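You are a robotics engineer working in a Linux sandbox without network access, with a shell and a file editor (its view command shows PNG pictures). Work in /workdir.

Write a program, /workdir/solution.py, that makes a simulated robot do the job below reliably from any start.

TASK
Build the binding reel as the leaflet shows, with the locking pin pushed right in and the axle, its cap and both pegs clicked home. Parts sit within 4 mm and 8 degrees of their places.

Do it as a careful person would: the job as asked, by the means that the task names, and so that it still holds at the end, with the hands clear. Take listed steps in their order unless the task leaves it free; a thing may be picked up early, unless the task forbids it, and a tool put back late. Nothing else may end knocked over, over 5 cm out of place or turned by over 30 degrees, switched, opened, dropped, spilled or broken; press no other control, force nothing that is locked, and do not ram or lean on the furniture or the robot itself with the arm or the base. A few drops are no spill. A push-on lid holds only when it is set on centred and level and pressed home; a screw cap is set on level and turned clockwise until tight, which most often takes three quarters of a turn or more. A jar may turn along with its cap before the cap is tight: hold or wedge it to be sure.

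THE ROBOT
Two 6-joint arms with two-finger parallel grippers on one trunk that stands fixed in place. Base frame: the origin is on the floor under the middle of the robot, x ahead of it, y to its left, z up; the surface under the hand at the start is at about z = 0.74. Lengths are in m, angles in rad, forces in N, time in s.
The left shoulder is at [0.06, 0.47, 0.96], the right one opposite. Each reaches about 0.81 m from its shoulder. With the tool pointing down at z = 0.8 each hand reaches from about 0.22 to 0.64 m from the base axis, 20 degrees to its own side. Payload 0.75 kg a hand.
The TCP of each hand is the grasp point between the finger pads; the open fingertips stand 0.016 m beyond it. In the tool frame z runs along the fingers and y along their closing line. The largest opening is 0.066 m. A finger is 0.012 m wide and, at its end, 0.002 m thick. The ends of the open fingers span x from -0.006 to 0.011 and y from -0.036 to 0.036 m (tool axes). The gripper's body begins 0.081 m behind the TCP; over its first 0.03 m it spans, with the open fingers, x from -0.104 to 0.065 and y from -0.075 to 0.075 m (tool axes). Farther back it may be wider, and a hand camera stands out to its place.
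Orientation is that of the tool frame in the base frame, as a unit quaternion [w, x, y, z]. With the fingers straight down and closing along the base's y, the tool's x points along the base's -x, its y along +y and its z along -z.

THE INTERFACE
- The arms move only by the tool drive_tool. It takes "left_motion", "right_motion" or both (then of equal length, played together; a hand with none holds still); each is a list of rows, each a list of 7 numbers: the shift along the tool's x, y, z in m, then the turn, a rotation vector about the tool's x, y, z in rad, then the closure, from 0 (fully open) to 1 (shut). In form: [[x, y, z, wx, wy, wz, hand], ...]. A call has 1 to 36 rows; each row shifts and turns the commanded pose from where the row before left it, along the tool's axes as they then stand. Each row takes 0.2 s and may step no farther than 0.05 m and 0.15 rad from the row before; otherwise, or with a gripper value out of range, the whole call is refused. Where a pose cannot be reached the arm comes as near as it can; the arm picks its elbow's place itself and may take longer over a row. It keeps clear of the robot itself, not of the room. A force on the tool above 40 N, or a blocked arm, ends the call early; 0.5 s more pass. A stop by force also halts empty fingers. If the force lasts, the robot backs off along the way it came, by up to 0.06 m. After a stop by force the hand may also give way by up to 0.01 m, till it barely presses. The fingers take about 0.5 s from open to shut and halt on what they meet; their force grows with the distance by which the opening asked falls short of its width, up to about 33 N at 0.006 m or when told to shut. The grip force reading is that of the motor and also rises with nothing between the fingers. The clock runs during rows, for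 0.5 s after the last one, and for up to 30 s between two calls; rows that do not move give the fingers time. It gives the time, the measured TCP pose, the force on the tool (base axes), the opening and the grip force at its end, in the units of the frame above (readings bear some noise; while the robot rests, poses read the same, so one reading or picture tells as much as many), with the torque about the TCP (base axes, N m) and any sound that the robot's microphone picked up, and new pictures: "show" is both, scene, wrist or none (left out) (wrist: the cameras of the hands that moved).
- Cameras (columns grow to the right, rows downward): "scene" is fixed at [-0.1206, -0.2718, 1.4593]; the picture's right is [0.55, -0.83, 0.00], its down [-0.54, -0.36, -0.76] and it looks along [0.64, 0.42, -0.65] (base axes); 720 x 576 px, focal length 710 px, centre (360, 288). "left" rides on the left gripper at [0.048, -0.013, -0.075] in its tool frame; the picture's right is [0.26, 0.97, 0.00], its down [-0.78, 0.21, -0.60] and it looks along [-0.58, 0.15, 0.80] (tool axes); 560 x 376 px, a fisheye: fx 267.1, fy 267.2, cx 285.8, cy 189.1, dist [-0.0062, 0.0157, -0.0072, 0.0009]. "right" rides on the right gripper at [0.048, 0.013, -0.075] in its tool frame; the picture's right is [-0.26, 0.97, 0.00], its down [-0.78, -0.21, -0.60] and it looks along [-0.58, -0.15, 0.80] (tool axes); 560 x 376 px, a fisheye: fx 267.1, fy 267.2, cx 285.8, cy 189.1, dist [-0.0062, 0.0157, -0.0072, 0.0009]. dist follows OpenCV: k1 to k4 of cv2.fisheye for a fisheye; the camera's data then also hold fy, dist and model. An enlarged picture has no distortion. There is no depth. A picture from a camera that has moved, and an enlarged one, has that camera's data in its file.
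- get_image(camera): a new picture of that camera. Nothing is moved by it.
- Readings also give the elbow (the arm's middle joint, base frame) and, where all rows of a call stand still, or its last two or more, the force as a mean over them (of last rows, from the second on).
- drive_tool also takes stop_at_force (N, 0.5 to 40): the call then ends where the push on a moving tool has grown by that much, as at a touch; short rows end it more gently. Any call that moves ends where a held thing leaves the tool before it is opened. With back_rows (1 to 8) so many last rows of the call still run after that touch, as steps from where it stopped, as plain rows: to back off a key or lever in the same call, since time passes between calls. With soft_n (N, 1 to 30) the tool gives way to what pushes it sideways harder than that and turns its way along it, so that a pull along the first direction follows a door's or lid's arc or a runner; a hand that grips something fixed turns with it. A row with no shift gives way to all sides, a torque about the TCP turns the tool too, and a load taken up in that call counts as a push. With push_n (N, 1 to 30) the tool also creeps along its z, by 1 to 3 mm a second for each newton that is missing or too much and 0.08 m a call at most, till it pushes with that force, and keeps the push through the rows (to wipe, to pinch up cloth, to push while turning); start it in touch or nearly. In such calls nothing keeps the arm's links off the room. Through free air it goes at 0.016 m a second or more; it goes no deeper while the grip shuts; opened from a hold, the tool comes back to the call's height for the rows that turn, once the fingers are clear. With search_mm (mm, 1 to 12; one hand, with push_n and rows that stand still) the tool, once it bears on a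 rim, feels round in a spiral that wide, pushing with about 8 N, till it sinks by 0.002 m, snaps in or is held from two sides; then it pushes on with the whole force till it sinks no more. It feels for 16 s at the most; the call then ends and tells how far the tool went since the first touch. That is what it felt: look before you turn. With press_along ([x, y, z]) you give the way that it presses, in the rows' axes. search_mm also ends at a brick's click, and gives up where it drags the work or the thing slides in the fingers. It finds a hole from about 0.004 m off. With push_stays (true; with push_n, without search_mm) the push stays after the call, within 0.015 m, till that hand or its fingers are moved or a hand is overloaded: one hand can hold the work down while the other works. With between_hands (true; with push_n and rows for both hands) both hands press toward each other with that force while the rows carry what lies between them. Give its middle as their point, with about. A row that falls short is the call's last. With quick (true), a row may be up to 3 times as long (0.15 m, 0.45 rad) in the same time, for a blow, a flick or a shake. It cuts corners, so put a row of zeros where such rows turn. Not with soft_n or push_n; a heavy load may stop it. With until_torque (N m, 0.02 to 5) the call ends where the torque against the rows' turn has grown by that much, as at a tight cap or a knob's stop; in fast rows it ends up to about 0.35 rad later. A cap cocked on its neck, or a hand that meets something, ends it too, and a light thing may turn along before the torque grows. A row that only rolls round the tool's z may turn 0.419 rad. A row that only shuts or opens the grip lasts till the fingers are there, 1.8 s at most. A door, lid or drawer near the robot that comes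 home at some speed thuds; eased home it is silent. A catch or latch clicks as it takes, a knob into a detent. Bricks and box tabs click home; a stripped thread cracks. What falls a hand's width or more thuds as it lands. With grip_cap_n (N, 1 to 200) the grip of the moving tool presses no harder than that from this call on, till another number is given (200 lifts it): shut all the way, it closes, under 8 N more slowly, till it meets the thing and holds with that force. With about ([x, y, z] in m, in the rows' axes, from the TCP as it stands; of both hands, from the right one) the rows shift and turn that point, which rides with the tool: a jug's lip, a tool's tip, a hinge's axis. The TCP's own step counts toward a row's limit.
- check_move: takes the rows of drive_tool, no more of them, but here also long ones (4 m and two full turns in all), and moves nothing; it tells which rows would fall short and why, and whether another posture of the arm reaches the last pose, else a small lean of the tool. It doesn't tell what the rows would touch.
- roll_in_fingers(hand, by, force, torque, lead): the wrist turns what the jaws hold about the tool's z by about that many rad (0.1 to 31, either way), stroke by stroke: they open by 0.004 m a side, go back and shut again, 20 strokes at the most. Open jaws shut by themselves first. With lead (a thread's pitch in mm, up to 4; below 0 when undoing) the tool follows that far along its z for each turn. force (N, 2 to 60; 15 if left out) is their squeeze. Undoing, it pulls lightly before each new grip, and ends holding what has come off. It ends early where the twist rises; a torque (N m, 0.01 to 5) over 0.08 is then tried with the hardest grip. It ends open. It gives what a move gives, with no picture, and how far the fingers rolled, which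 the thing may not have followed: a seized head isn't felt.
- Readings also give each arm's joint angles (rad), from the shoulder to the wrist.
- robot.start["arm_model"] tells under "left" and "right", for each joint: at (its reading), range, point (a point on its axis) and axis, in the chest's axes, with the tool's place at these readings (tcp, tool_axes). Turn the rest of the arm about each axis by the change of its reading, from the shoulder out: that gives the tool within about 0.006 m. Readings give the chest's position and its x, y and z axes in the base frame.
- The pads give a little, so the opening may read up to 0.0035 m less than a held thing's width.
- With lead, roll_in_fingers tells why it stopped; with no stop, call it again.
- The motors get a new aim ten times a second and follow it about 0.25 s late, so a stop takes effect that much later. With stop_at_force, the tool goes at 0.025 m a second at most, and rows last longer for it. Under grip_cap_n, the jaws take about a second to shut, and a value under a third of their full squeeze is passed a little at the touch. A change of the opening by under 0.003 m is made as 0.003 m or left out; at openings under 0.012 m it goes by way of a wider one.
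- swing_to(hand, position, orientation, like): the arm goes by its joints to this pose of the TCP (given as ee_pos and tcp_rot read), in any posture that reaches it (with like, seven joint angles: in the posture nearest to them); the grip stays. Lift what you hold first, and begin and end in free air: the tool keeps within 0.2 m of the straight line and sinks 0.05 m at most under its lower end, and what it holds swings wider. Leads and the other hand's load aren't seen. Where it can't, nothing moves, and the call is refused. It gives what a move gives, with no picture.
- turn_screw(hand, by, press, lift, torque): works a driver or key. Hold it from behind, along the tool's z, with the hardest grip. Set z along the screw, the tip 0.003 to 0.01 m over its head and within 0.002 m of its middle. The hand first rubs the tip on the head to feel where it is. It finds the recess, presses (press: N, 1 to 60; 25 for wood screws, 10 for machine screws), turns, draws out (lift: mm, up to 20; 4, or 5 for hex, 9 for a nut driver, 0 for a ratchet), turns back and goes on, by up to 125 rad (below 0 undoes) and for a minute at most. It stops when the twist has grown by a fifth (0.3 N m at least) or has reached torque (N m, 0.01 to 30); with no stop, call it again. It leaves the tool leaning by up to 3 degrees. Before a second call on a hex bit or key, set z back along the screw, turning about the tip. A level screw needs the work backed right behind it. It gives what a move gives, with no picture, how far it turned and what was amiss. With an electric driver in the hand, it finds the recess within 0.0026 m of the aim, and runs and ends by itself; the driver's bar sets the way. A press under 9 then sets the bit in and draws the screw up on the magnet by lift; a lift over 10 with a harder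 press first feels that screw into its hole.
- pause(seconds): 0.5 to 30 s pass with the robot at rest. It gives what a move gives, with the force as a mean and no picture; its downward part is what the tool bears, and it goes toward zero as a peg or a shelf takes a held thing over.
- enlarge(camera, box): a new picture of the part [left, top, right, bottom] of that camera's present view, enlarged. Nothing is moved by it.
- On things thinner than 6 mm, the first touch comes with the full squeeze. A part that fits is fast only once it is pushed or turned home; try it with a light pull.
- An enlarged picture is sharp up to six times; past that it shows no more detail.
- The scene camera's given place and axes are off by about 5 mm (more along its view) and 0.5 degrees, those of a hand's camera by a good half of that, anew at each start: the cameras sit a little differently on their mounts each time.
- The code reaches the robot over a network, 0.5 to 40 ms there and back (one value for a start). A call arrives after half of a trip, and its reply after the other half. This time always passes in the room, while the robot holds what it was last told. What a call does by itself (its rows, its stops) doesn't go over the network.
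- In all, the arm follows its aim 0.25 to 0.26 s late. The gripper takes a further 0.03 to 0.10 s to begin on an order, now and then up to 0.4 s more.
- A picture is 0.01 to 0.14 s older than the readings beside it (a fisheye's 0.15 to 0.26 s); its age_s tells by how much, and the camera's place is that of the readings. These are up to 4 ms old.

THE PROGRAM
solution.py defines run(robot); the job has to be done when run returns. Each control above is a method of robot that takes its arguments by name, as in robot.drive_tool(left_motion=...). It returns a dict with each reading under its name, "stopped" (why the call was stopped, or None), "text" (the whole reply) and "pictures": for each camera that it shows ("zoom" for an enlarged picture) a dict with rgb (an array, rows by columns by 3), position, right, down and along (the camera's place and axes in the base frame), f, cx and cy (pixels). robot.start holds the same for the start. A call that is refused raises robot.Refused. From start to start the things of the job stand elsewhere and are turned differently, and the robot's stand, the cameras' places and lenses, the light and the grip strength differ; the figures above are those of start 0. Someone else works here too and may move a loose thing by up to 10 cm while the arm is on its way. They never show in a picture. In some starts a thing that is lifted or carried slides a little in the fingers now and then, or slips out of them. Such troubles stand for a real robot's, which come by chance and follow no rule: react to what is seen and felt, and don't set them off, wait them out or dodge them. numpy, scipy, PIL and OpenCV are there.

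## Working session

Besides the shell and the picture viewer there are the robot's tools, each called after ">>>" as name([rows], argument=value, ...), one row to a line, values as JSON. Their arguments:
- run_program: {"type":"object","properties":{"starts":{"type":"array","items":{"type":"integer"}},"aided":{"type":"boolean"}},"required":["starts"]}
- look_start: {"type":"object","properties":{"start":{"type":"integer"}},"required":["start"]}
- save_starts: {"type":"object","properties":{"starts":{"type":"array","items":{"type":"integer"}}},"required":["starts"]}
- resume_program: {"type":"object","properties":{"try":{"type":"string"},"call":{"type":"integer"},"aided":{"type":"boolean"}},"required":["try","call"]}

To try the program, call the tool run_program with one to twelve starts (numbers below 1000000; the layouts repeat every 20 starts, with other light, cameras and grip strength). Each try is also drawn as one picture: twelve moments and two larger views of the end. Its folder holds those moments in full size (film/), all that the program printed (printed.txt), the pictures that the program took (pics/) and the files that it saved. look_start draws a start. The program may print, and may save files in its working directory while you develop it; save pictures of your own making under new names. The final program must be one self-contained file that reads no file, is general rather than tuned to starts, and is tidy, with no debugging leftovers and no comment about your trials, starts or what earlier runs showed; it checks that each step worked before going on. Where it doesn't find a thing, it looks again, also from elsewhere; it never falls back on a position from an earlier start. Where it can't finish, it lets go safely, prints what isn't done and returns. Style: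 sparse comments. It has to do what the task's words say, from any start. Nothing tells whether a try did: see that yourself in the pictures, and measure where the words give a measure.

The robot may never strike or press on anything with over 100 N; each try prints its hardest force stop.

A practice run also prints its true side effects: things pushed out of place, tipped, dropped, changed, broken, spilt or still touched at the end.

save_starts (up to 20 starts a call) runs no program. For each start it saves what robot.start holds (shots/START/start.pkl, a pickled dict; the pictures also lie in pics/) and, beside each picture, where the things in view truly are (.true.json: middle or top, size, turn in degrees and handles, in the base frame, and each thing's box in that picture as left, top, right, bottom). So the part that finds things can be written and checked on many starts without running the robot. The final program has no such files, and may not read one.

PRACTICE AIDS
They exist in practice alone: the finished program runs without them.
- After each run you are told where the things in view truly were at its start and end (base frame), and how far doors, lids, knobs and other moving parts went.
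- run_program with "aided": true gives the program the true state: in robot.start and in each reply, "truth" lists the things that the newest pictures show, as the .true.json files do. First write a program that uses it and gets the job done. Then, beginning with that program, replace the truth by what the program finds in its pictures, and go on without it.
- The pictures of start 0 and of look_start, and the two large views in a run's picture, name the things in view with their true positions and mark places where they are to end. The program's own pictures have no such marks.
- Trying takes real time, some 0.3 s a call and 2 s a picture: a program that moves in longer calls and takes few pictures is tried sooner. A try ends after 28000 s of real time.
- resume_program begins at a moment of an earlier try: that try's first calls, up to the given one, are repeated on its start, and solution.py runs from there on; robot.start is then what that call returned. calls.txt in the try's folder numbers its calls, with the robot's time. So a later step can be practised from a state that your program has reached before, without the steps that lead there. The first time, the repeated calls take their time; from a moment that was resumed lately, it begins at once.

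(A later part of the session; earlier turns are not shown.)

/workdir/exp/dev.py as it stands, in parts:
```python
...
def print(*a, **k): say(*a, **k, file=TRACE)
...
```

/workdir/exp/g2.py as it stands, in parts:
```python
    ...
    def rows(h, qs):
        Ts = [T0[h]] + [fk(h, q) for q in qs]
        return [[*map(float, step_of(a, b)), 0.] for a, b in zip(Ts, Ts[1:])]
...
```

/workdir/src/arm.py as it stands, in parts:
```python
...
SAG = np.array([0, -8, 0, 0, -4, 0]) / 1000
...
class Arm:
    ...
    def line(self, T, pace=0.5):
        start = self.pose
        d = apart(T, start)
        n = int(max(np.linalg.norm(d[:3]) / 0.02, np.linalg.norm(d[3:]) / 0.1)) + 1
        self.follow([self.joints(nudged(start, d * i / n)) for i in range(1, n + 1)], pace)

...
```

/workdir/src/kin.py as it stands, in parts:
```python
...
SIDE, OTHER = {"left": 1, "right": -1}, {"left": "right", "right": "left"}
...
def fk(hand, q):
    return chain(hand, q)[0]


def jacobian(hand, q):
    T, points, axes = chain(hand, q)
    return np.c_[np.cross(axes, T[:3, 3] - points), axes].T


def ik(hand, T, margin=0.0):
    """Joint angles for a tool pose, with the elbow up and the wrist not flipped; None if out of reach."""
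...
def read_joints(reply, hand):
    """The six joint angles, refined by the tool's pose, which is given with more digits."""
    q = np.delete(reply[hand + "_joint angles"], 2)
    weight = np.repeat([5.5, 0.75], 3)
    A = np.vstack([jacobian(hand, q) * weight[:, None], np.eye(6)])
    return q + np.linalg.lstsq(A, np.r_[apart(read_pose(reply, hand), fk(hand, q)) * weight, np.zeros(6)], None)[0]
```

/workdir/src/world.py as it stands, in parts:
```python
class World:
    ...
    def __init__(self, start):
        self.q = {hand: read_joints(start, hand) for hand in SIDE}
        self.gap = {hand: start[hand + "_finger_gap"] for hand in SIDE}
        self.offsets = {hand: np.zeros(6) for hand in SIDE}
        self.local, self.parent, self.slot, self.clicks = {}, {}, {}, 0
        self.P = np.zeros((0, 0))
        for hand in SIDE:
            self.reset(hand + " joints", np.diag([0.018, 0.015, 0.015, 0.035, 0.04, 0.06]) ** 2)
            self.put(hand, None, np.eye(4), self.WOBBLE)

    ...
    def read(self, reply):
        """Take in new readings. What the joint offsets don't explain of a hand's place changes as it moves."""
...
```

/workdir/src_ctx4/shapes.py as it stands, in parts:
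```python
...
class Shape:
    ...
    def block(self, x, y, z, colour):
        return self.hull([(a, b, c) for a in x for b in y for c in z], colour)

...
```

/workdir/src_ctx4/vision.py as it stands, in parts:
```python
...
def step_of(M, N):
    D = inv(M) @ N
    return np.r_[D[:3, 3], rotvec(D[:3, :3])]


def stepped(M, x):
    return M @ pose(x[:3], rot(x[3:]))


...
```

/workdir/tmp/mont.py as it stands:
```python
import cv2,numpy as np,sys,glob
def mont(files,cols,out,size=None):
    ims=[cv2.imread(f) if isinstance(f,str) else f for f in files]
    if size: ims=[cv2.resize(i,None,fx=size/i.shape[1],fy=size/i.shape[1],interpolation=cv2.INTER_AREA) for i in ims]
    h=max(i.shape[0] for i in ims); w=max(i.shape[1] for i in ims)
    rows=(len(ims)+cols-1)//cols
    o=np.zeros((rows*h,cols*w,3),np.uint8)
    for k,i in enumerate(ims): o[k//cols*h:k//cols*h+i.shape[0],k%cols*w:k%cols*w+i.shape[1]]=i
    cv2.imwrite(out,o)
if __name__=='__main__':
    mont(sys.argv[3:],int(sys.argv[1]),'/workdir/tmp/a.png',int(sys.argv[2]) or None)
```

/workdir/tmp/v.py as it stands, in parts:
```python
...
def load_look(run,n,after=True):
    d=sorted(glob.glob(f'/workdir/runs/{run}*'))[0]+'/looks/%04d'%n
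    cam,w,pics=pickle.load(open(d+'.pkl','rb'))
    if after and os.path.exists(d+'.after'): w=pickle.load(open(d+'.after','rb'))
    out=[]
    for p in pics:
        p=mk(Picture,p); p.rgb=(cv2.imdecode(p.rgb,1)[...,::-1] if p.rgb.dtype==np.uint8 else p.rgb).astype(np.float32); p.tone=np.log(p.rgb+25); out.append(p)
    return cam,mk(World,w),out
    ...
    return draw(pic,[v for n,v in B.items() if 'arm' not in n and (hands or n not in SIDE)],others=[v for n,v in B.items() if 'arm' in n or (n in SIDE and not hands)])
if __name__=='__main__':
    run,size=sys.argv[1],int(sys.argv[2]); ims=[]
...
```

```bash
cd /workdir && for s in 27; do awk '/== slid/{f=1} /== post/{f=0} f' runs/037_start$s/trace.txt | cut -c1-170 | grep -v "^ #"; done;  awk '/== slid/{f=1} /== post/{f=0} f' runs/037_start20/trace.txt | cut -c1-170
```

```text
== slid call 152 t 308.4 real 605 cpu 77
fetch post from red tray left 0.94 [ 0.42 -0.04 -0.91]
  trim 0.9006906390498814
  gap 0.023 off [-0.89 -0.03 -0.38  0.   -0.74  0.06]
  in hand [ 0.39 -0.78  0.59 -0.52 -0.18  0.09]
place post 0.82 [-0.04 -0.43 -0.9 ]
  miss [-4.82 -5.76  3.04] [-1.23  0.73  0.06] ['scene', 'left']
  trim 2.8946794122231774
  miss [-1.37 -2.61 -1.33] [-0.48 -0.05  0.36] ['scene', 'left']
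  trim 5.572851514053341
  miss [-3.13 -4.58 -0.57] [-1.36  0.49 -0.03] ['scene', 'left']
  trim 5.131410133296856
  miss [-3.79 -3.09  1.11] [-0.61  0.79 -0.11] ['scene', 'left']
  trim 4.694096731734621
  press 30.6 0.5 off [-6.11 -6.74 30.73] F [ 4.94 -3.22  3.1 ] 
  press 28.6 1.5 off [-4.82 -5.16 30.6 ] F [-5.91  2.83  3.7 ] 
  press 21.5 2 off [-3.69 -2.11 29.61] F [ 7.96 -4.22 12.11] 
  press 24.6 1.5 off [-4.05 -2.   29.47] F [ 6.72 -2.94  7.9 ] 
  press 27.5 2.0 off [-3.18 -2.63 29.6 ] F [ 5.67 -2.44  6.5 ] W
  press 27.6 2.5 off [-3.49 -2.55 29.51] F [ 6.67 -3.45  7.8 ] W
  press 27.5 3.0 off [-3.74 -3.05 29.38] F [ 4.57 -1.55  6.5 ] W
  miss [-3.95 -6.55  1.38] [-1.03  0.3   0.15] ['right', 'scene', 'left']
  trim 0.5888028671552232
  press 30.6 0.5 off [-3.3  -3.15 30.24] F [-4.43  2.3   4.3 ] 
  press 28.6 1.5 off [ 0.15 -0.69 29.11] F [-7.14  4.35 -0.7 ] 
  press 21.5 2 off [ 1.05 -0.4  21.5 ] F [ 3.7  -0.86  0.2 ] 
  engaged [ 0.16 -0.28 21.05]
  press 16.1 1.5 off [ 0.37 -0.38 16.81] F [ 4.81 -2.06  0.  ] 
  press 11.8 1.5 off [-0.63  0.22 12.27] F [-1.67  1.75  1.8 ] 
  press 7.3 1.5 off [ 0.26 -0.35  6.55] F [ 2.29 -0.89  1.2 ] 
  press 1.6 1.5 off [-0.14 -0.44  2.77] F [ 1.36 -0.57  1.2 ] 
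  press 0.0 1.5 off [-0.3  -0.41  1.63] F [ 1.89 -0.83  1.5 ] 
  press -0.4 2.0 off [-0.03 -0.33 -0.56] F [ 4.42 -1.09  1.6 ] W
  press -3.6 3 off [-0.35  0.2  -0.71] F [ 4.92 -2.14  6.8 ] 
  proud -0.04496432234605066 [ 0.34 -0.22 -0.04  0.2  -0.1   0.34] False
  TRUE post age 0 [-0.6  -1.31 -0.  ] tilt 90 base [0.455, 0.131, 0.766] 174.0
== slid call 178 t 366.1 real 781 cpu 88
fetch post from red tray left 0.9 [ 0.42 -0.   -0.91]
 #184 l: red tray 0.57/238 0.9mm 0.1d; red tray 0.57/240 1.0mm 0.1d; post 0.91/567 1.4mm 0.6d
  trim 0.9953998317691799
  gap 0.0232 off [-0.4  -0.97 -0.11 -0.19 -0.55 -0.12]
 #191 l: post 0.94/434 5.0mm 3.4d
  in hand [-0.65  3.77 -0.99  2.59  0.7   0.8 ]
place post 0.71 [-0.06 -0.38 -0.92]
 #195 l: base 0.92/521 0.3mm 0.2d; post 0.79/501 0.7mm 0.9d
 #199 s: base 0.91/681 0.7mm 0.3d; post 0.71/305 1.7mm 1.0d
 #202 l: base 0.93/629 0.4mm 0.1d; post 0.77/501 0.7mm 0.7d
  miss [-0.19 -1.22  2.27] [-0.43  0.26  0.15] ['scene', 'left']
  trim 0.5607793404091939
  press 30.6 0.5 off [-2.49 -2.8  30.54] F [ 0.22 -0.18  1.4 ] 
  press 28.6 1.5 off [ 0.   -0.83 29.39] F [-7.25  1.93 -1.01] 
  press 21.5 2 off [ 0.24 -0.62 18.63] F [ 4.32 -2.75 -0.39] 
 #209 l: base 0.91/601 0.7mm 0.3d; post 0.85/443 0.4mm 0.3d
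  engaged [ 0.14 -0.42 18.15]
  press 13.2 1.5 off [ 0.33 -0.69 11.61] F [ 5.29 -1.44 -0.8 ] 
  press 6.6 1.5 off [ 0.37 -0.64  5.05] F [ 3.29 -0.65  1.2 ] 
  press 0.0 1.5 off [ 0.01 -0.2   3.83] F [ 1.54 -1.24  0.3 ] 
  press 0.0 1.5 off [-0.16 -0.01  1.91] F [-1.97  0.49  1.6 ] 
  press 0.0 1.5 off [-0.15 -0.1   1.81] F [-0.58 -0.26  0.6 ] 
  press -0.2 2.0 off [ 0.01 -0.29 -0.1 ] F [ 2.81 -0.9   3.1 ] W
  press -3.1 3 off [-0.28 -0.22 -0.28] F [ 7.74 -3.68  7.11] 
 #222 l: base 0.96/507 0.2mm 0.2d; post 0.93/317 0.7mm 0.4d
 #225 s: base 0.94/625 0.6mm 0.2d; post 0.76/475 1.0mm 0.5d
  proud -0.21193995970751264 [-0.04 -0.03 -0.21  0.14  0.07 -0.28] False
  TRUE post age 0 [ 0.18  0.78 -0.  ] tilt 90 base [0.453, 0.129, 0.766] 174.0
```

```bash
cd /workdir && rm -f tmp/a.png; python3 tmp/v.py 037_start21 460 182:1r 198:1r 214:1r 185:1r 201:1r 217:1r; python3 - <<'E'
exec(open('/workdir/tmp/lib.py').read())
log=pickle.load(open('runs/037_start21/log.pkl','rb'))
last=None
for n,name,kw,r in log:
    if 178<n<212 and name=='drive_tool':
        q=read_joints(r,'left'); rows=np.array(kw['left_motion'])
        print(n,'cmd',rows[:,:3].sum(0)*1000,'pos',fk('left',q)[:3,3]*1000,'dq',(q-last)*1000 if last is not None else '', r['left_contact_force']); last=q
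E
```

```text
179 cmd [ 6.3  -0.11 22.54] pos [484.38  84.13 881.92] dq  [1.2, -0.2, 0.3]
186 cmd [ 2.06 -1.45  4.93] pos [483.27  85.54 873.85] dq [ -0.05   7.38  12.75  -1.38 -10.83 -10.06] [-1.5, 0.6, -0.3]
187 cmd [ -3.51   0.87 -14.17] pos [481.94  86.83 870.93] dq [-0.49  0.04  9.41  0.91 -3.08  5.26] [6.0, -5.1, -1.9]
188 cmd [-1.83  0.73 -3.45] pos [482.24  86.72 873.85] dq [ 0.02 -6.25  2.08 -0.52 -1.52 -0.44] [4.8, -4.7, -2.2]
189 cmd [0.19 0.33 4.89] pos [482.03  86.04 873.91] dq [-0.18 -0.82  1.87  4.3  -3.39  0.43] [4.7, -3.8, -0.4]
190 cmd [-0.85 -0.51 -3.79] pos [481.47  85.62 874.13] dq [ 0.09 -0.37  0.18  3.33  0.81 -9.8 ] [4.2, -3.4, -1.7]
191 cmd [-0.71  0.02 -1.47] pos [480.76  85.29 876.3 ] dq [-0.81 -8.81 10.03  6.71 -7.58 -0.66] [6.1, -5.1, -1.7]
192 cmd [ 6.19 -1.08 15.31] pos [482.26  86.9  876.45] dq [ -0.07  -0.68  -0.09 -11.67  -0.5   10.18] [0.6, -0.8, 0.1]
193 cmd [-0.91 -0.78 -3.83] pos [481.54  87.75 874.52] dq [ -0.19  -0.5    7.2   -0.26  -3.82 -11.59] [3.4, -2.2, 0.1]
194 cmd [-0.95  0.52 -0.37] pos [481.29  88.01 874.52] dq [-0.06  0.15 -0.48 -0.13  2.37  0.05] [-3.7, 3.4, -0.9]
195 cmd [-1.13  0.68 -1.07] pos [481.35  87.93 874.62] dq [ 0.09 -0.03 -0.26 -0.19 -0.14  4.81] [-2.2, 1.2, -1.1]
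202 cmd [ 2.25 -0.41  5.37] pos [482.53  86.67 875.6 ] dq [ 0.28  0.09 -2.71  0.56 -5.11 -1.78] [0.1, -0.5, 0.5]
203 cmd [-0.39 -0.69 -3.06] pos [482.53  86.67 875.51] dq [ 0.    0.14  0.03 -0.   -0.07 -0.01] [0.1, 1.4, -0.4]
204 cmd [-0.32 -0.19  0.01] pos [482.52  86.68 875.42] dq [ 0.    0.14  0.03 -0.   -0.07 -0.01] [-0.6, 0.9, 0.1]
205 cmd [-0.32 -0.19  0.01] pos [482.13  86.14 875.49] dq [-1.14  0.18 -0.01  7.1   0.06 -3.12] [0.5, -1.3, -0.5]
206 cmd [ 0.62  0.41 -0.02] pos [482.13  86.15 875.4 ] dq [ 0.    0.14  0.03 -0.   -0.07 -0.01] [-0.3, -0.2, -0.3]
207 cmd [-0.31 -0.2   0.  ] pos [482.14  86.22 875.31] dq [-0.11  0.08  0.13 -0.04  0.01 -0.04] [0.6, -0.9, -0.3]
208 cmd [-0.28 -0.22  0.03] pos [482.04  86.42 875.29] dq [-0.14 -0.32  0.57 -0.07  0.44 -0.05] [0.7, -0.5, -0.4]
209 cmd [-0.22 -0.33  0.14] pos [481.97  86.57 875.27] dq [-0.11 -0.58  1.13 -0.01 -0.52 -0.06] [0.3, -1.0, 0.3]
210 cmd [-0.12 -0.42  0.19] pos [480.95  85.25 875.27] dq [  0.01   0.54  -0.25   9.01   0.08 -12.21] [1.8, -0.6, -0.8]
211 cmd [ -1.71   2.98 -11.74] pos [482.74  87.45 874.63] dq [ -0.9    0.54   0.1  -12.56  -0.52  14.53] [2.6, -1.5, -1.4]
```

View /workdir/tmp/a.png

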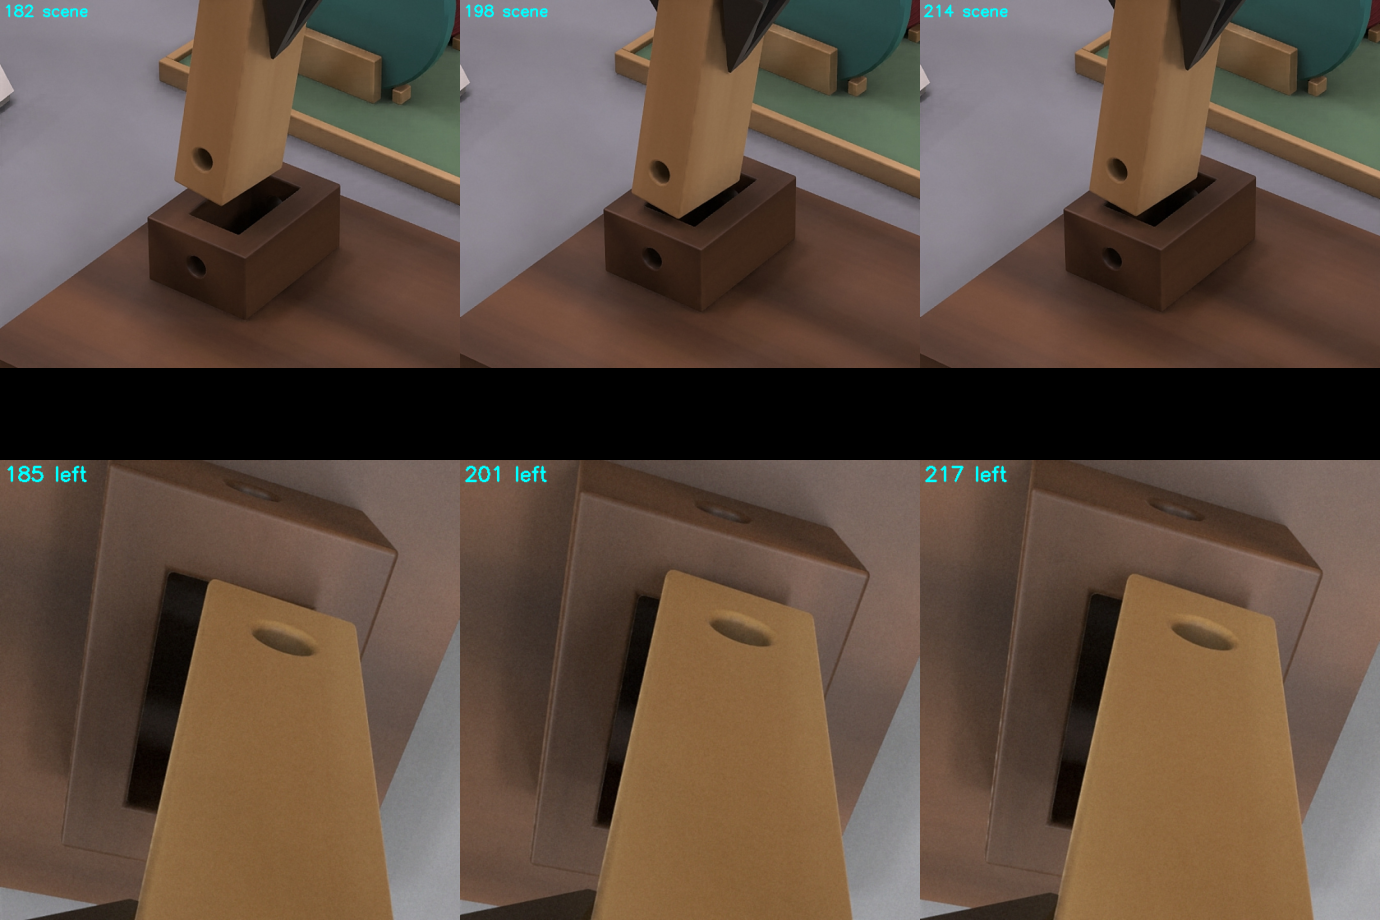

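```bash
cd /workdir && python3 - <<'E'
exec(open('/workdir/tmp/v.py').read().split("if __na"+"me__")[0])
log=pickle.load(open('runs/037_start21/log.pkl','rb'))
last=None; tot=np.zeros(6)
for n,name,kw,r in log:
    if 174<n<245 and name=='drive_tool':
        q=read_joints(r,'left'); rows=np.array(kw['left_motion']); R=fk('left',q)[:3,:3]
        d=np.linalg.solve(jacobian('left',q),np.r_[R@rows[:,:3].sum(0),R@rows[:,3:6].sum(0)])*1000
        print(n,'cmd',d.round(1),'dq',((q-last)*1000).round(1) if last is not None else ''); last=q
print(q)
cam,W,p=load_look('037_start21',201); print(W.offsets, step_of(np.eye(4),W.local['left']))
E
```

```text
175 cmd [ 811.2 -346.6  704.9  137.3 -130.7 -894.3] dq 
179 cmd [ -2.6  19.3  43.   -1.4 -61.1   3.5] dq [ -0.8  14.3  35.   -1.4 -57.2  -0.5]
186 cmd [ -0.2   7.5   2.8  -0.9   1.4 -11.3] dq [ -0.    7.4  12.7  -1.4 -10.8 -10.1]
187 cmd [  0.4 -32.4  12.9   2.7  -6.8   0.5] dq [-0.5  0.   9.4  0.9 -3.1  5.3]
188 cmd [ 0.1 -6.4  0.1  3.3 -3.1 -5.2] dq [ 0.  -6.3  2.1 -0.5 -1.5 -0.4]
189 cmd [-0.2 11.8 -5.7  1.9 -1.7 -0. ] dq [-0.2 -0.8  1.9  4.3 -3.4  0.4]
190 cmd [  0.1 -11.    7.9   2.6  -3.3  -3.2] dq [ 0.1 -0.4  0.2  3.3  0.8 -9.8]
191 cmd [ 0.  -2.8  0.2  1.9  0.   3.8] dq [-0.8 -8.8 10.   6.7 -7.6 -0.7]
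192 cmd [ -0.6  25.2   5.7 -11.3  -7.6  11.1] dq [ -0.1  -0.7  -0.1 -11.7  -0.5  10.2]
193 cmd [  0.1 -10.2   6.3   3.7  -0.4 -16.3] dq [ -0.2  -0.5   7.2  -0.3  -3.8 -11.6]
194 cmd [ 0.  -0.5 -0.3  2.5 -3.8  2.9] dq [-0.1  0.1 -0.5 -0.1  2.4  0. ]
195 cmd [ 0.   0.  -3.9  2.1  0.   0. ] dq [ 0.1 -0.  -0.3 -0.2 -0.1  4.8]
202 cmd [-0.2  9.9 -0.1 -4.5 -0.2 -3.1] dq [ 0.3  0.1 -2.7  0.6 -5.1 -1.8]
203 cmd [ 0.1 -9.8  8.3  1.7 -2.8  6.2] dq [ 0.   0.1  0.  -0.  -0.1 -0. ]
204 cmd [-0.  -0.   0.   2.  -0.1  0. ] dq [ 0.   0.1  0.  -0.  -0.1 -0. ]
205 cmd [-0.  -0.   0.   2.  -0.1  0. ] dq [-1.1  0.2 -0.   7.1  0.1 -3.1]
206 cmd [-0.2  0.  -0.  -3.3  0.  -0. ] dq [ 0.   0.1  0.  -0.  -0.1 -0. ]
207 cmd [-0. -0.  0.  2. -0.  0.] dq [-0.1  0.1  0.1 -0.   0.  -0. ]
208 cmd [-0.1  0.   0.1  2.2  0.   0. ] dq [-0.1 -0.3  0.6 -0.1  0.4 -0.1]
209 cmd [ -0.1  -0.    0.6   2.5  -0.  -11.2] dq [-0.1 -0.6  1.1 -0.  -0.5 -0.1]
210 cmd [-0.1 -0.2  1.1  2.3 -0.1 -2.2] dq [  0.    0.5  -0.2   9.    0.1 -12.2]
211 cmd [  0.5 -21.9   0.6 -11.1  -0.2  14.3] dq [ -0.9   0.5   0.1 -12.6  -0.5  14.5]
218 cmd [ -1.    8.4   0.2   5.5  -0.1 -11.5] dq [ -0.1  -1.5  -1.8   2.    1.7 -11.2]
219 cmd [-0.   0.  -0.   2.1  0.   0. ] dq [-0.3 -0.3  0.3 -0.1  0.3 -0.1]
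220 cmd [-0.3  0.  -0.   2.7  0.   0. ] dq [-0.1 -0.2 -0.2 -0.   0.1 -0. ]
221 cmd [-0.1 -0.  -0.   2.2 -0.   0. ] dq [-0.2  0.6 -1.7  8.7  1.6  1.8]
222 cmd [-0.2 -0.  -0.  -5.7  0.   0.4] dq [-0.4 -1.1  1.7 -3.7 -5.6 -1.7]
223 cmd [-0.7 21.4  0.7  3.1 -2.8 10.2] dq [ 0.1 -0.2 10.8  0.5 -9.9 12.3]
224 cmd [  0.1 -10.7   9.2   2.3 -10.  -11.6] dq [ 0.3 -0.5  3.7 -0.3 -5.  -8.2]
225 cmd [  0.3 -25.7  14.6   1.3  -5.1   3.8] dq [-0.2 -3.7 12.7  3.9 -3.9  0.9]
226 cmd [ 0.1 -2.1 -5.9  2.6 -3.9  0.8] dq [-0.2 -0.  -4.5  4.6  3.4  1.9]
227 cmd [ -0.6  43.7 -37.1 -12.8  39.7   0.9] dq [ -0.5  13.7 -31.2 -13.8  27.9   0.4]
234 cmd [ -0.8 -31.1  12.    6.6 -10.   -8.5] dq [-1.2  1.5 -9.2  3.3  7.  -0.4]
235 cmd [-0.7 10.2 -2.2  3.2  2.1 -2.2] dq [ -0.1  -1.3   2.    7.3  -9.  -13.7]
236 cmd [  5.5   0.    9.9 -13.1  -4.5  16.8] dq [  2.   -0.1   0.5 -13.8   0.3  17.3]
237 cmd [ -3.8  -0.    1.9   7.1   0.  -11. ] dq [-0.5 -0.1  4.3  6.8 -0.2 -3.5]
238 cmd [-0.4  0.  -5.   2.9  0.   5.2] dq [ 0.2  0.1 -0.8 -0.1  6.1  0.2]
239 cmd [  0.1  -0.  -11.3   1.6   1.7  -7.9] dq [-0.1 -0.2 -0.5  3.4 -2.3 -2.7]
240 cmd [-0.  -0.   5.   2.4 -0.  -2.7] dq [-0.1 -0.2  1.6  1.7 -3.7 -4.6]
241 cmd [-0.   0.   1.6  2.2 -1.5 15.4] dq [-0.2 -0.5  0.6  1.6  0.9 12.1]
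242 cmd [ -0.2  -0.    0.6   2.5  -0.  -12.5] dq [-0.   0.4 -1.2  2.9  3.  -7.8]
243 cmd [  0.1 -10.9  -0.2   2.1   0.1   4.7] dq [ 0.1 -0.3 -0.1  2.6  1.7 -0.2]
244 cmd [  4.1  40.2  -7.7 -26.9  -4.7   9.8] dq [ -0.1   5.1   2.3 -19.4 -15.6   4.7]
[ 0.69  0.76  1.04  0.13  1.19 -1.01]
{'left': array([ 0.02,  0.01, -0.02, -0.07, -0.03,  0.02]), 'right': array([-0.01,  0.  , -0.  ,  0.01, -0.01, -0.03])} [ 0. -0. -0. -0. -0. -0.]
```

```bash
cd /workdir && cat > tmp/a1.py <<'E'
exec(open('/workdir/tmp/lib.py').read())
import matplotlib; matplotlib.use('Agg'); import matplotlib.pyplot as plt
def leads(run,hand):
    log=pickle.load(open(f'/workdir/runs/{run}/log.pkl','rb')); C=None; out=[]
    for n,name,kw,r in log:
        if 't' not in r: continue
        q=read_joints(r,hand)
        if C is None: C=fk(hand,q+SAG); last=q
        rows=kw.get(hand+'_motion')
        if rows:
            for row in rows: C=stepped(C,np.array(row[:6]))
            if r['stopped'] : C=fk(hand,q)
            a=ik(hand,C)
            if a is not None:
                W=np.r_[r[hand+'_contact_force'],r[hand+'_moment']]
                out.append(np.r_[n,a-q,jacobian(hand,q).T@W,q-last,q,r[hand+'_finger_gap']])
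        last=q
    return np.array(out)
if __name__=='__main__':
    fig,ax=plt.subplots(6,2,figsize=(14,11))
    L=leads(sys.argv[1],sys.argv[2]); L=L[L[:,0]<720]
    for j in range(6):
        ax[j,0].scatter(L[:,0],L[:,1+j]*1000,c=np.sign(L[:,13+j])*(abs(L[:,13+j])>.002),s=8,cmap='coolwarm'); ax[j,0].set_ylim(-40,40); ax[j,0].grid()
        ax[j,1].scatter(L[:,1+j]*1000,L[:,7+j],s=8,c=L[:,0]); ax[j,1].set_xlim(-40,40); ax[j,1].grid()
    plt.tight_layout(); plt.savefig('/workdir/tmp/a.png',dpi=95)
E
python3 -c "import matplotlib" ; rm -f tmp/a.png; python3 tmp/a1.py 037_start21 left; cat tmp/plot.py | head -30
```

```text
import numpy as np,cv2
def plots(panels,path,cols=3,w=460,h=260):
    ims=[]
    for title,series in panels:
        im=np.full((h,w,3),255,np.uint8); allp=np.vstack([np.c_[x,y] for x,y in series]); lo,hi=allp.min(0),allp.max(0)+1e-9
        for k,(x,y) in enumerate(series):
            p=np.c_[40+(np.asarray(x)-lo[0])/(hi[0]-lo[0])*(w-50),h-20-(np.asarray(y)-lo[1])/(hi[1]-lo[1])*(h-40)].astype(np.int32)
            col=[(200,0,0),(0,0,220),(0,140,0),(0,140,220),(160,0,160),(0,0,0)][k%6]
            cv2.polylines(im,[p],False,col,1,cv2.LINE_AA)
            for q in p: cv2.circle(im,tuple(map(int,q)),1,col,-1)
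        f=lambda s,p:cv2.putText(im,s,p,0,.4,(0,0,0),1,cv2.LINE_AA)
        f(title,(60,12)); f('%.1f'%hi[1],(0,24)); f('%.1f'%lo[1],(0,h-20)); f('%.1f'%lo[0],(36,h-5)); f('%.1f'%hi[0],(w-45,h-5)); ims.append(im)
    while len(ims)%cols: ims.append(np.full((h,w,3),255,np.uint8))
    cv2.imwrite(path,np.vstack([np.hstack(ims[i:i+cols]) for i in range(0,len(ims),cols)]))Traceback (most recent call last):
  File "<string>", line 1, in <module>
    import matplotlib
ModuleNotFoundError: No module named 'matplotlib'
Traceback (most recent call last):
  File "/workdir/tmp/a1.py", line 2, in <module>
    import matplotlib; matplotlib.use('Agg'); import matplotlib.pyplot as plt
    ^^^^^^^^^^^^^^^^^
ModuleNotFoundError: No module named 'matplotlib'
```

```bash
cd /workdir && cat >> tmp/plot.py <<'E'


def scatter(panels,path,cols=2,w=690,h=170):
    ims=[]
    for title,x,y,c,xl,yl in panels:
        im=np.full((h,w,3),255,np.uint8); xl=xl or (np.min(x),np.max(x)); yl=yl or (np.min(y),np.max(y))
        m=lambda x,y:np.c_[35+(np.asarray(x)-xl[0])/(xl[1]-xl[0])*(w-45),h-15-(np.asarray(y)-yl[0])/(yl[1]-yl[0])*(h-25)].astype(np.int32)
        f=lambda s,p:cv2.putText(im,s,tuple(map(int,p)),0,.35,(0,0,0),1,cv2.LINE_AA)
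        for v in np.linspace(*yl,9): a,b=m(xl,[v,v]); cv2.line(im,tuple(map(int,a)),tuple(map(int,b)),(225,225,225)); f('%.3g'%v,(0,a[1]+3))
        for v in np.linspace(*xl,9): a,b=m([v,v],yl); cv2.line(im,tuple(map(int,a)),tuple(map(int,b)),(225,225,225)); f('%.3g'%v,(a[0]-10,h-3))
        for q,k in zip(m(x,y),np.broadcast_to(c,len(x))): cv2.circle(im,tuple(map(int,q)),2,[(120,120,120),(0,0,220),(0,140,0),(220,0,0)][int(k)],-1)
        f(title,(45,9)); ims.append(im)
    while len(ims)%cols: ims.append(np.full((h,w,3),255,np.uint8))
    cv2.imwrite(path,np.vstack([np.hstack(ims[i:i+cols]) for i in range(0,len(ims),cols)]))
E
python3 - <<'E'
s=open('/workdir/tmp/a1.py').read().replace("import matplotlib; matplotlib.use('Agg'); import matplotlib.pyplot as plt","from plot import *")
s=s[:s.index("if __name__")]+'''if __name__=='__main__':
    L=leads(sys.argv[1],sys.argv[2]); L=L[L[:,0]<720]; P=[]
    for j in range(6):
        c=np.sign(L[:,13+j])*(abs(L[:,13+j])>.002)
        P+=[(f'q{j+1} lead',L[:,0],L[:,1+j]*1000,c,None,(-40,40)),('torque vs lead',L[:,1+j]*1000,L[:,7+j],c,(-40,40),None)]
    scatter(P,'/workdir/tmp/a.png')
'''
open('/workdir/tmp/a1.py','w').write(s)
E
python3 tmp/a1.py 037_start21 left
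```

```text
(no output)
```

View /workdir/tmp/a.png

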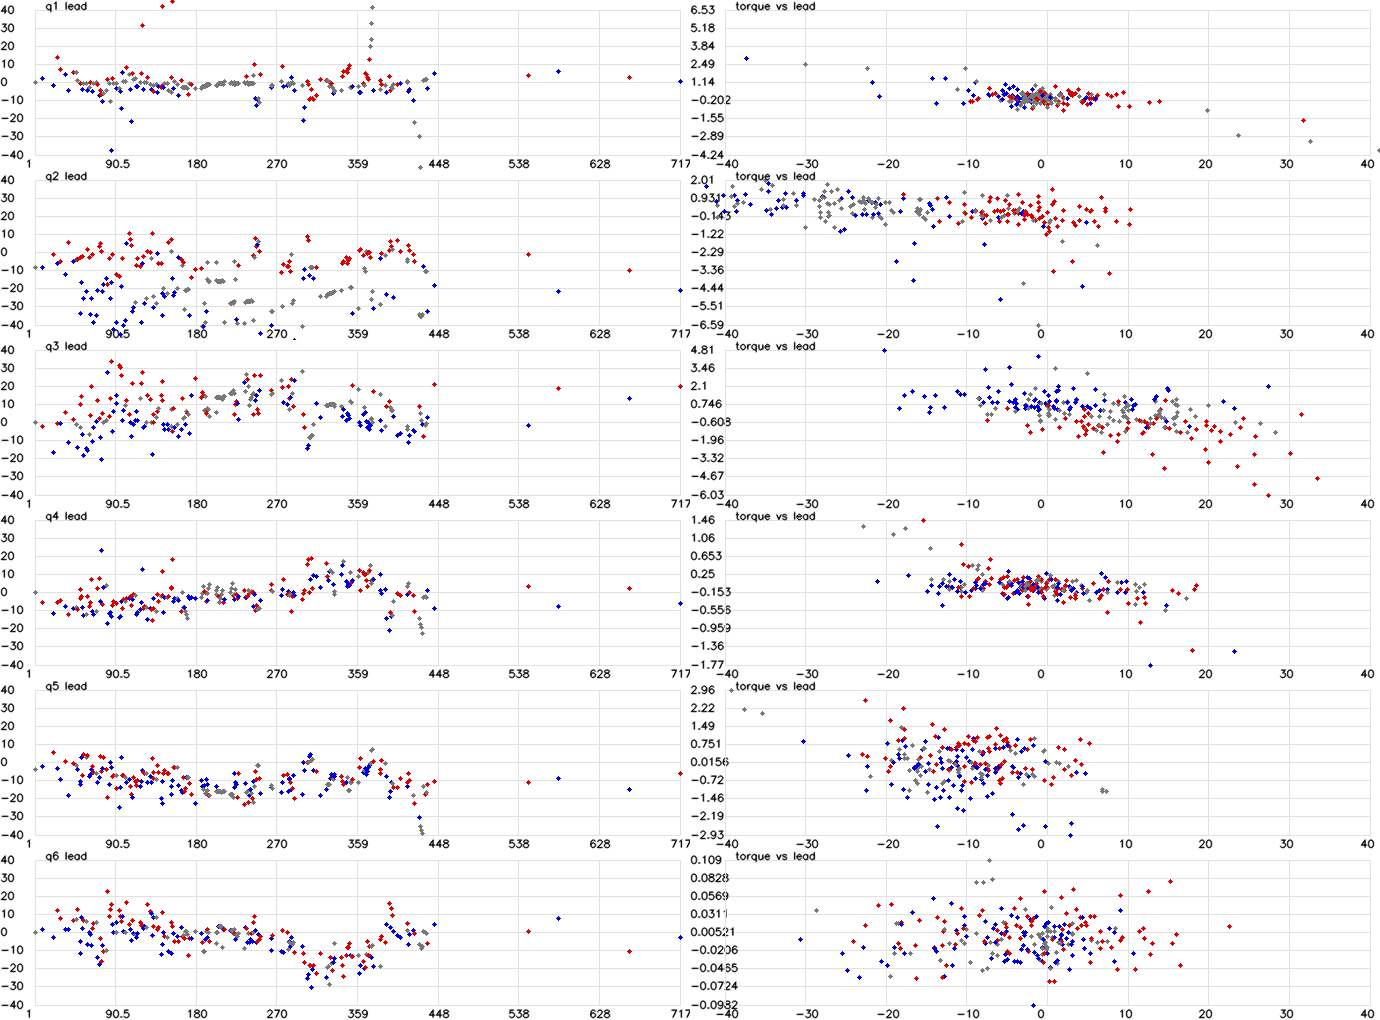

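```bash
cd /workdir && cat > tmp/a2.py <<'E'
exec(open('/workdir/tmp/lib.py').read())
from plot import *
def data(run,hand,nmax=720):
    log=pickle.load(open(f'/workdir/runs/{run}/log.pkl','rb')); C=None; out=[]
    for n,name,kw,r in log:
        if 't' not in r or n>nmax: continue
        q=read_joints(r,hand)
        if C is None: C=fk(hand,q+SAG); last=q
        rows=kw.get(hand+'_motion')
        if rows:
            A=[ik(hand,C)]
            for row in rows:
                C=stepped(C,np.array(row[:6]))
                if np.abs(row[:6]).max()>0: A.append(ik(hand,C))
            if r['stopped']: break
            if any(a is None for a in A): last=q; continue
            a=A[-1]; way=np.zeros(6)
            if len(A)>1:
                for j in range(6):
                    t=np.array([x[j] for x in A]); d=np.sign(t[-1]-t[-2]); k=len(t)-1
                    while k>0 and np.sign(t[k]-t[k-1])==d: k-=1
                    if abs(t[-1]-t[k])>(.05 if j==1 else .03) and abs(q[j]-last[j])>.008: way[j]=d
            J=jacobian(hand,a); p=C[:3,3]-[.4,.2*SIDE[hand],.9]
            G=np.linalg.solve(J,np.block([[np.eye(3),-np.cross(np.eye(3),p)],[np.zeros((3,3)),np.eye(3)]]))
            F=np.linalg.norm(r[hand+'_contact_force'])
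            out.append(dict(n=n,lead=a-q,way=way,G=G,q=q,F=F,gap=r[hand+'_finger_gap'],Jz=J[2],dq=q-last,rest=len(rows)-len(A)+1))
        last=q
    return out
def solve(D,hand):
    A=[];b=[];idx=[]
    for i,d in enumerate(D):
        if d['gap']<.003 or (d['F']>9): continue
        for j in range(6):
            if d['way'][j]:
                e=np.eye(6)[j]; A.append(np.r_[-d['G'][j],e,e*d['way'][j],e*(d['Jz'][j]),e*d['Jz'][j]*d['way'][j]]); b.append(d['lead'][j]); idx.append((i,j))
    A=np.array(A);b=np.array(b);idx=np.array(idx); w=np.ones(len(b))
    for _ in range(8):
        x=np.linalg.lstsq(np.vstack([A*w[:,None],np.eye(30)*.03]),np.r_[b*w,np.zeros(30)],None)[0]; r=b-A@x; w=1/np.sqrt(1+(r/.004)**2)
    return x,r,idx
if __name__=='__main__':
  for run in sys.argv[1:]:
    for hand in SIDE:
        D=data(run,hand); x,r,idx=solve(D,hand)
        print(run,hand,len(r),'D',x[:6]*1000,'sag',x[6:12]*1000,'slack',x[12:18]*1000,'\n    gsag',x[18:24]*1000,'gslack',x[24:]*1000,'res',np.array([r[idx[:,1]==j].std()*1000 for j in range(6)]))
  D=data(run,'left'); x,r,idx=solve(D,'left'); P=[]
  for j in range(6):
    n=np.array([d['n'] for d in D]); l=np.array([d['lead'][j]+d['G'][j]@x[:6] for d in D]); c=[d['way'][j] if d['way'][j] else 0 for d in D]
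    P+=[(f'q{j+1}',n,l*1000,c,None,(-40,40)),('vs Jz',[d['Jz'][j] for d in D],l*1000,c,None,(-40,40))]
  scatter(P,'/workdir/tmp/a.png')
E
rm tmp/a.png; python3 tmp/a2.py 037_start20 037_start22 037_start24 037_start27 037_start21
```

```text
037_start20 left 39 D [  2.77  -3.86   3.65 -10.77  -7.33   4.67] sag [  4.11 -14.41  -1.19   5.5   -5.83   7.07] slack [3.16 1.72 6.79 3.42 0.11 1.7 ] 
    gsag [  0.   -16.54   5.87   5.88  11.52   0.  ] gslack [ 0.   -3.96 -1.4   4.43 51.22  0.  ] res [2.06 2.28 3.8  0.47 1.72 2.33]
037_start20 right 25 D [ -3.59   3.54 -11.91  16.42  26.78   2.21] sag [ -4.38  37.52  18.53  18.22 -27.08  -4.9 ] slack [-1.79  7.58  5.   -6.63  2.53  3.61] 
    gsag [-0.   63.96 -6.74 -0.34 -0.92 -0.  ] gslack [ 0.    0.54 -7.47  0.35  1.25 -0.  ] res [1.16 1.67 0.71 0.   0.04 1.5 ]
037_start22 left 208 D [ 1.88 -1.91  5.24 -9.11 -9.5  -0.59] sag [-0.73 -0.43 -2.8   1.63  0.07  1.03] slack [ 1.89 -1.89  6.07  3.    2.28  2.16] 
    gsag [ 0.   34.78 24.99 32.73 34.27  0.  ] gslack [  0.   -33.79  -2.98  -6.08   6.7    0.  ] res [1.71 2.53 3.23 4.14 4.03 3.74]
037_start22 right 243 D [ 1.54  1.79  3.12  4.36 -2.83  0.07] sag [-0.26  5.65  1.74 -0.15 -1.32  1.16] slack [0.94 3.57 0.98 3.55 3.23 2.64] 
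    gsag [-0.   41.15 35.4  41.95 55.23  0.  ] gslack [ -0.   -20.36 -15.86  13.71 -12.64   0.  ] res [1.67 2.78 3.69 4.02 3.15 4.82]
037_start24 left 195 D [ 0.72 -1.    6.58 -5.7  -7.7   1.7 ] sag [  1.56   1.13 -13.14  -0.68  -0.71   2.35] slack [ 1.54 -1.47  8.34  1.17  2.68  2.36] 
    gsag [ -0.    43.6  -17.64  32.92  34.62   0.  ] gslack [ -0.   -30.69   9.41  19.2   -8.83   0.  ] res [2.34 3.63 5.05 4.2  4.2  5.05]
037_start24 right 160 D [ 0.9   1.97  6.81  9.87 -9.52 -1.28] sag [  0.85   1.24 -13.5   -0.09   1.44   0.54] slack [1.84 7.42 5.47 2.47 2.09 1.16] 
    gsag [  0.    49.14 -16.59  37.33  23.3   -0.  ] gslack [  0.   -13.13  -5.57 -35.04   4.18  -0.  ] res [1.96 2.77 4.49 5.9  4.15 5.9 ]
037_start27 left 41 D [ 0.87 -0.76  4.34 -7.32 -6.71  0.31] sag [  0.29   0.14 -10.8   -3.55  -0.29   2.09] slack [ 2.78 17.87 13.17  1.95  3.72  1.44] 
    gsag [-0.   22.38 -3.52 56.26 12.89  0.  ] gslack [ 0.   23.6   6.68 46.49 49.18  0.  ] res [2.32 1.47 1.31 2.49 2.95 2.98]
037_start27 right 203 D [ 3.14  1.29  1.52  4.65 -8.59  0.48] sag [ -0.07   7.48 -13.13  -3.4   -1.98  -1.11] slack [ 2.01  3.67 20.    2.86  4.67  1.63] 
    gsag [ -0.    51.33 -21.05  31.3   18.73   0.  ] gslack [ -0.   -21.7   38.27 -24.08  11.29   0.  ] res [2.58 2.7  5.35 5.65 4.31 6.28]
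037_start21 left 187 D [ 3.86 -2.49  5.21 -9.75 -5.64 -0.3 ] sag [ -0.11  22.27 -14.66   1.71  -2.03   0.06] slack [ 2.59  1.76 10.52  1.98  2.41  3.55] 
    gsag [ 0.   75.18  1.13 46.64 14.55  0.  ] gslack [ -0.   -27.07   9.83  -8.53  -3.34  -0.  ] res [4.29 5.96 7.18 4.12 5.36 4.99]
037_start21 right 183 D [ 2.05  1.29  3.27  2.08 -7.86 -0.49] sag [ 0.61  2.84 17.14 -2.56 -0.16  1.02] slack [ 2.98  0.7  30.04  2.38  2.68  1.56] 
    gsag [ 0.   32.55 87.91 55.29 20.64  0.  ] gslack [  0.   -25.37  67.85  22.31  -2.74  -0.  ] res [3.72 4.4  5.05 5.3  3.24 5.69]/workdir/tmp/plot.py:21: RuntimeWarning: invalid value encountered in divide
  m=lambda x,y:np.c_[35+(np.asarray(x)-xl[0])/(xl[1]-xl[0])*(w-45),h-15-(np.asarray(y)-yl[0])/(yl[1]-yl[0])*(h-25)].astype(np.int32)
/workdir/tmp/plot.py:21: RuntimeWarning: invalid value encountered in cast
  m=lambda x,y:np.c_[35+(np.asarray(x)-xl[0])/(xl[1]-xl[0])*(w-45),h-15-(np.asarray(y)-yl[0])/(yl[1]-yl[0])*(h-25)].astype(np.int32)
/workdir/tmp/plot.py:24: RuntimeWarning: overflow encountered in scalar subtract
  for v in np.linspace(*xl,9): a,b=m([v,v],yl); cv2.line(im,tuple(map(int,a)),tuple(map(int,b)),(225,225,225)); f('%.3g'%v,(a[0]-10,h-3))
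```

View /workdir/tmp/a.png

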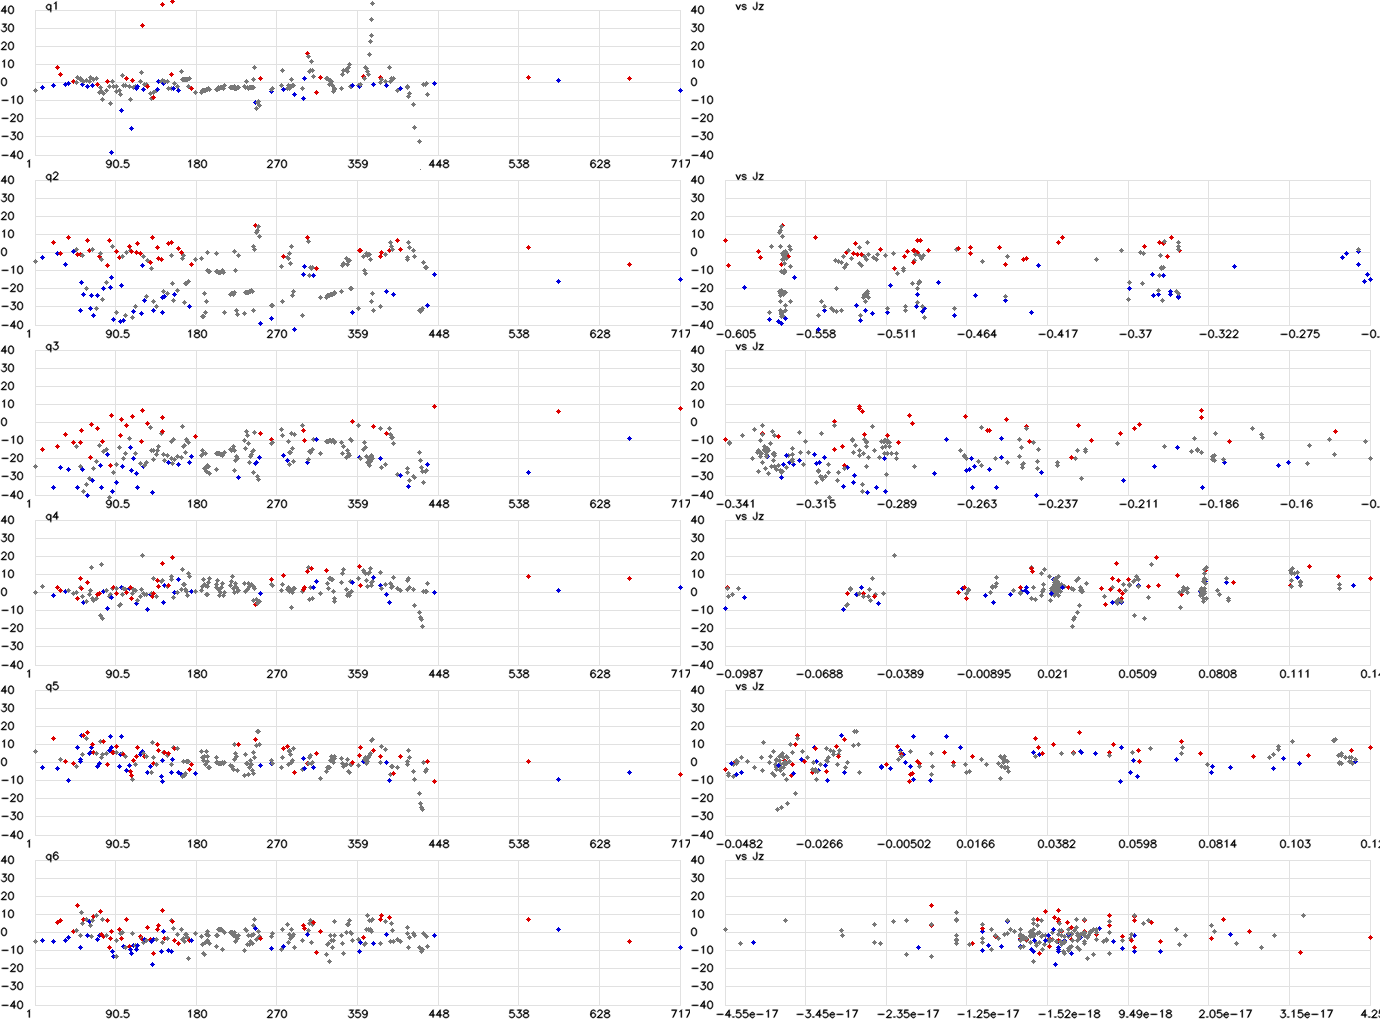

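```bash
cd /workdir && for s in 20 21 22 24 27; do awk '/== slid/{f=1} /== crank/{f=0} f' runs/037_start$s/trace.txt | awk '/^  trim/{printf "%.1f ",$2} /^==/{printf "|%s| ",$2}'; echo; done; awk '/== pin/{f=1} /== axle/{f=0} f' runs/037_start22/trace.txt | cut -c1-190
```

```text
|slid| 1.0 0.6 |post| 1.4 0.5 |pin| 1.1 0.8 |axle| 2.6 0.8 |spacer| 1.8 2.0 1.3 0.9 |plain| 2.2 1.0 |roll| 0.7 0.5 
|slid| 1.2 4.4 4.2 4.9 1.2 0.6 |post| 0.8 1.4 0.6 |pin| 0.8 0.6 |axle| 1.0 1.6 0.8 |spacer| 2.5 0.5 |plain| 1.0 0.6 |roll| 0.8 1.3 0.8 
|slid| 1.0 0.6 |post| 0.5 0.8 |pin| 0.4 1.6 1.6 1.4 1.7 |axle| 0.8 0.8 |spacer| 0.4 1.7 1.1 |plain| 1.6 1.3 |roll| 0.7 0.5 
|slid| 0.6 0.5 |post| 2.6 1.1 |pin| 0.6 0.5 0.5 |axle| 0.8 0.8 |spacer| 0.8 1.1 |plain| 1.0 0.5 |roll| 0.6 1.3 
|slid| 0.9 2.9 5.6 5.1 4.7 0.6 |post| 0.7 0.5 |pin| 0.9 0.5 |axle| 2.4 0.8 |spacer| 0.9 0.6 |plain| 0.6 0.5 |roll| 0.8 0.5 
== pin call 201 t 305.4 real 723 cpu 73
fetch axle from red tray left 1.26 [-0. -0. -1.]
 #207 l: red tray 0.67/190 1.3mm 0.1d; axle 0.68/291 0.7mm 2.7d
  trim 0.41142203092545254
  gap 0.0075 off [ 0.23 -0.12  0.35 -0.12 -0.18 -0.4 ]
 #216 l: axle 0.70/252 1.0mm 1.0d
  in hand [-1.03  0.1  -0.07  0.7  -0.35  0.93]
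place axle 1.0 [ 0.01  0.01 -1.  ]
 #220 l: base 0.93/178 0.4mm 0.2d; post 0.81/256 1.1mm 0.4d; axle 0.72/270 0.3mm 2.3d
 #224 s: base 0.97/424 0.9mm 0.2d; post 0.67/340 2.3mm 0.4d; axle 0.73/149 1.4mm 1.0d
 #227 l: base 0.92/150 0.3mm 0.1d; post 0.92/340 0.7mm 0.4d; axle 0.78/305 0.6mm 0.4d
  miss [0.74 1.17 1.37] [ 0.01 -0.39 -0.51] ['scene', 'left']
  trim 1.6431609897558255
 #240 s: base 0.98/431 0.9mm 0.2d; post 0.69/349 2.2mm 0.4d; axle 0.75/157 0.6mm 0.6d
 #243 l: base 0.90/173 0.5mm 0.1d; post 0.91/292 0.4mm 0.3d; axle 0.77/305 0.5mm 0.4d
  miss [ 0.03 -1.56 -0.71] [-0.04 -0.04 -1.41] ['scene', 'left']
  trim 1.6362081070337962
 #256 s: base 0.98/426 0.8mm 0.1d; post 0.70/354 1.9mm 0.3d; axle 0.75/151 1.4mm 0.9d
 #259 l: base 0.97/149 0.1mm 0.1d; post 0.92/304 0.6mm 0.4d; axle 0.79/281 0.7mm 0.5d
  miss [-0.67  0.73 -3.05] [-0.25  0.35 -0.84] ['scene', 'left']
  trim 1.4394875743888749
 #272 s: base 0.98/432 0.8mm 0.1d; post 0.68/350 1.8mm 0.3d; axle 0.72/159 0.8mm 0.8d
 #275 l: base 0.94/164 0.2mm 0.1d; post 0.92/277 0.5mm 0.4d; axle 0.77/277 0.5mm 0.4d
  miss [-0.46 -0.99 -1.63] [-0.53 -0.07 -1.33] ['scene', 'left']
  trim 1.723128764479275
  press 14.0 0.5 off [ 0.5  -0.02 14.28] F [ 1.21 -3.59  3.8 ] 
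  press 9.3 1.5 off [ 0.71  0.92 12.65] F [-0.89 -4.38  7.66] 
  press 8.0 1.5 off [ 0.62  1.19 12.2 ] F [ 0.32 -7.04 10.31] 
  press 10.2 2.0 off [-0.23 -2.97  5.73] F [ 3.2   0.84 -1.06] W
 #292 l: base 0.95/157 0.3mm 0.2d; post 0.77/215 1.0mm 1.1d; axle 0.84/262 0.6mm 0.8d
  engaged [-0.44 -1.39  5.8 ]
  press 0.8 1.5 off [-0.75 -0.47 -0.41] F [-0.2  -3.56  4.5 ] 
  press -3.4 3 off [-0.45  0.21 -1.18] F [-1.29 -4.14 10.15] 
hold down 1.9562712883662816 [0.1  0.05 0.02] [ 0.18  0.24 -0.96]
  holding [0.0, 1.3, 19.4] [-1.15 -1.36 -2.88 -0.31 -0.07  0.4 ]
  press -2.8 4 off [ 0.05  2.26 -1.33] F [1.51 3.14 2.53] 
  press -2.8 7 off [-0.18  2.54 -1.9 ] F [1.11 1.41 5.63] 
  press -3.4 9 off [-0.53  2.73 -2.01] F [ 1.93  2.   10.8 ] 
  press -3.5 11 off [-0.63  2.93 -2.32] F [ 0.33  1.81 11.02] 
   #305 drive_tool ['heard: snap'] 
  press -3.8 13 off [-0.79  2.59 -3.53] F [ 0.23  1.39 14.24] 
 #314 l: base 0.94/427 0.8mm 0.4d; post 0.92/223 0.7mm 1.2d; axle 0.82/340 0.5mm 1.1d
 #317 s: base 0.96/439 1.2mm 0.1d; post 0.81/417 2.0mm 0.2d; axle 0.83/159 0.6mm 0.8d
  proud 0.417516210210652 [-0.4   0.02  0.42  0.33 -0.    0.  ] True
  TRUE axle age 0 [ 1.4  -0.08 -1.  ] tilt 91 base [0.394, 0.129, 0.766] 176.0
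```

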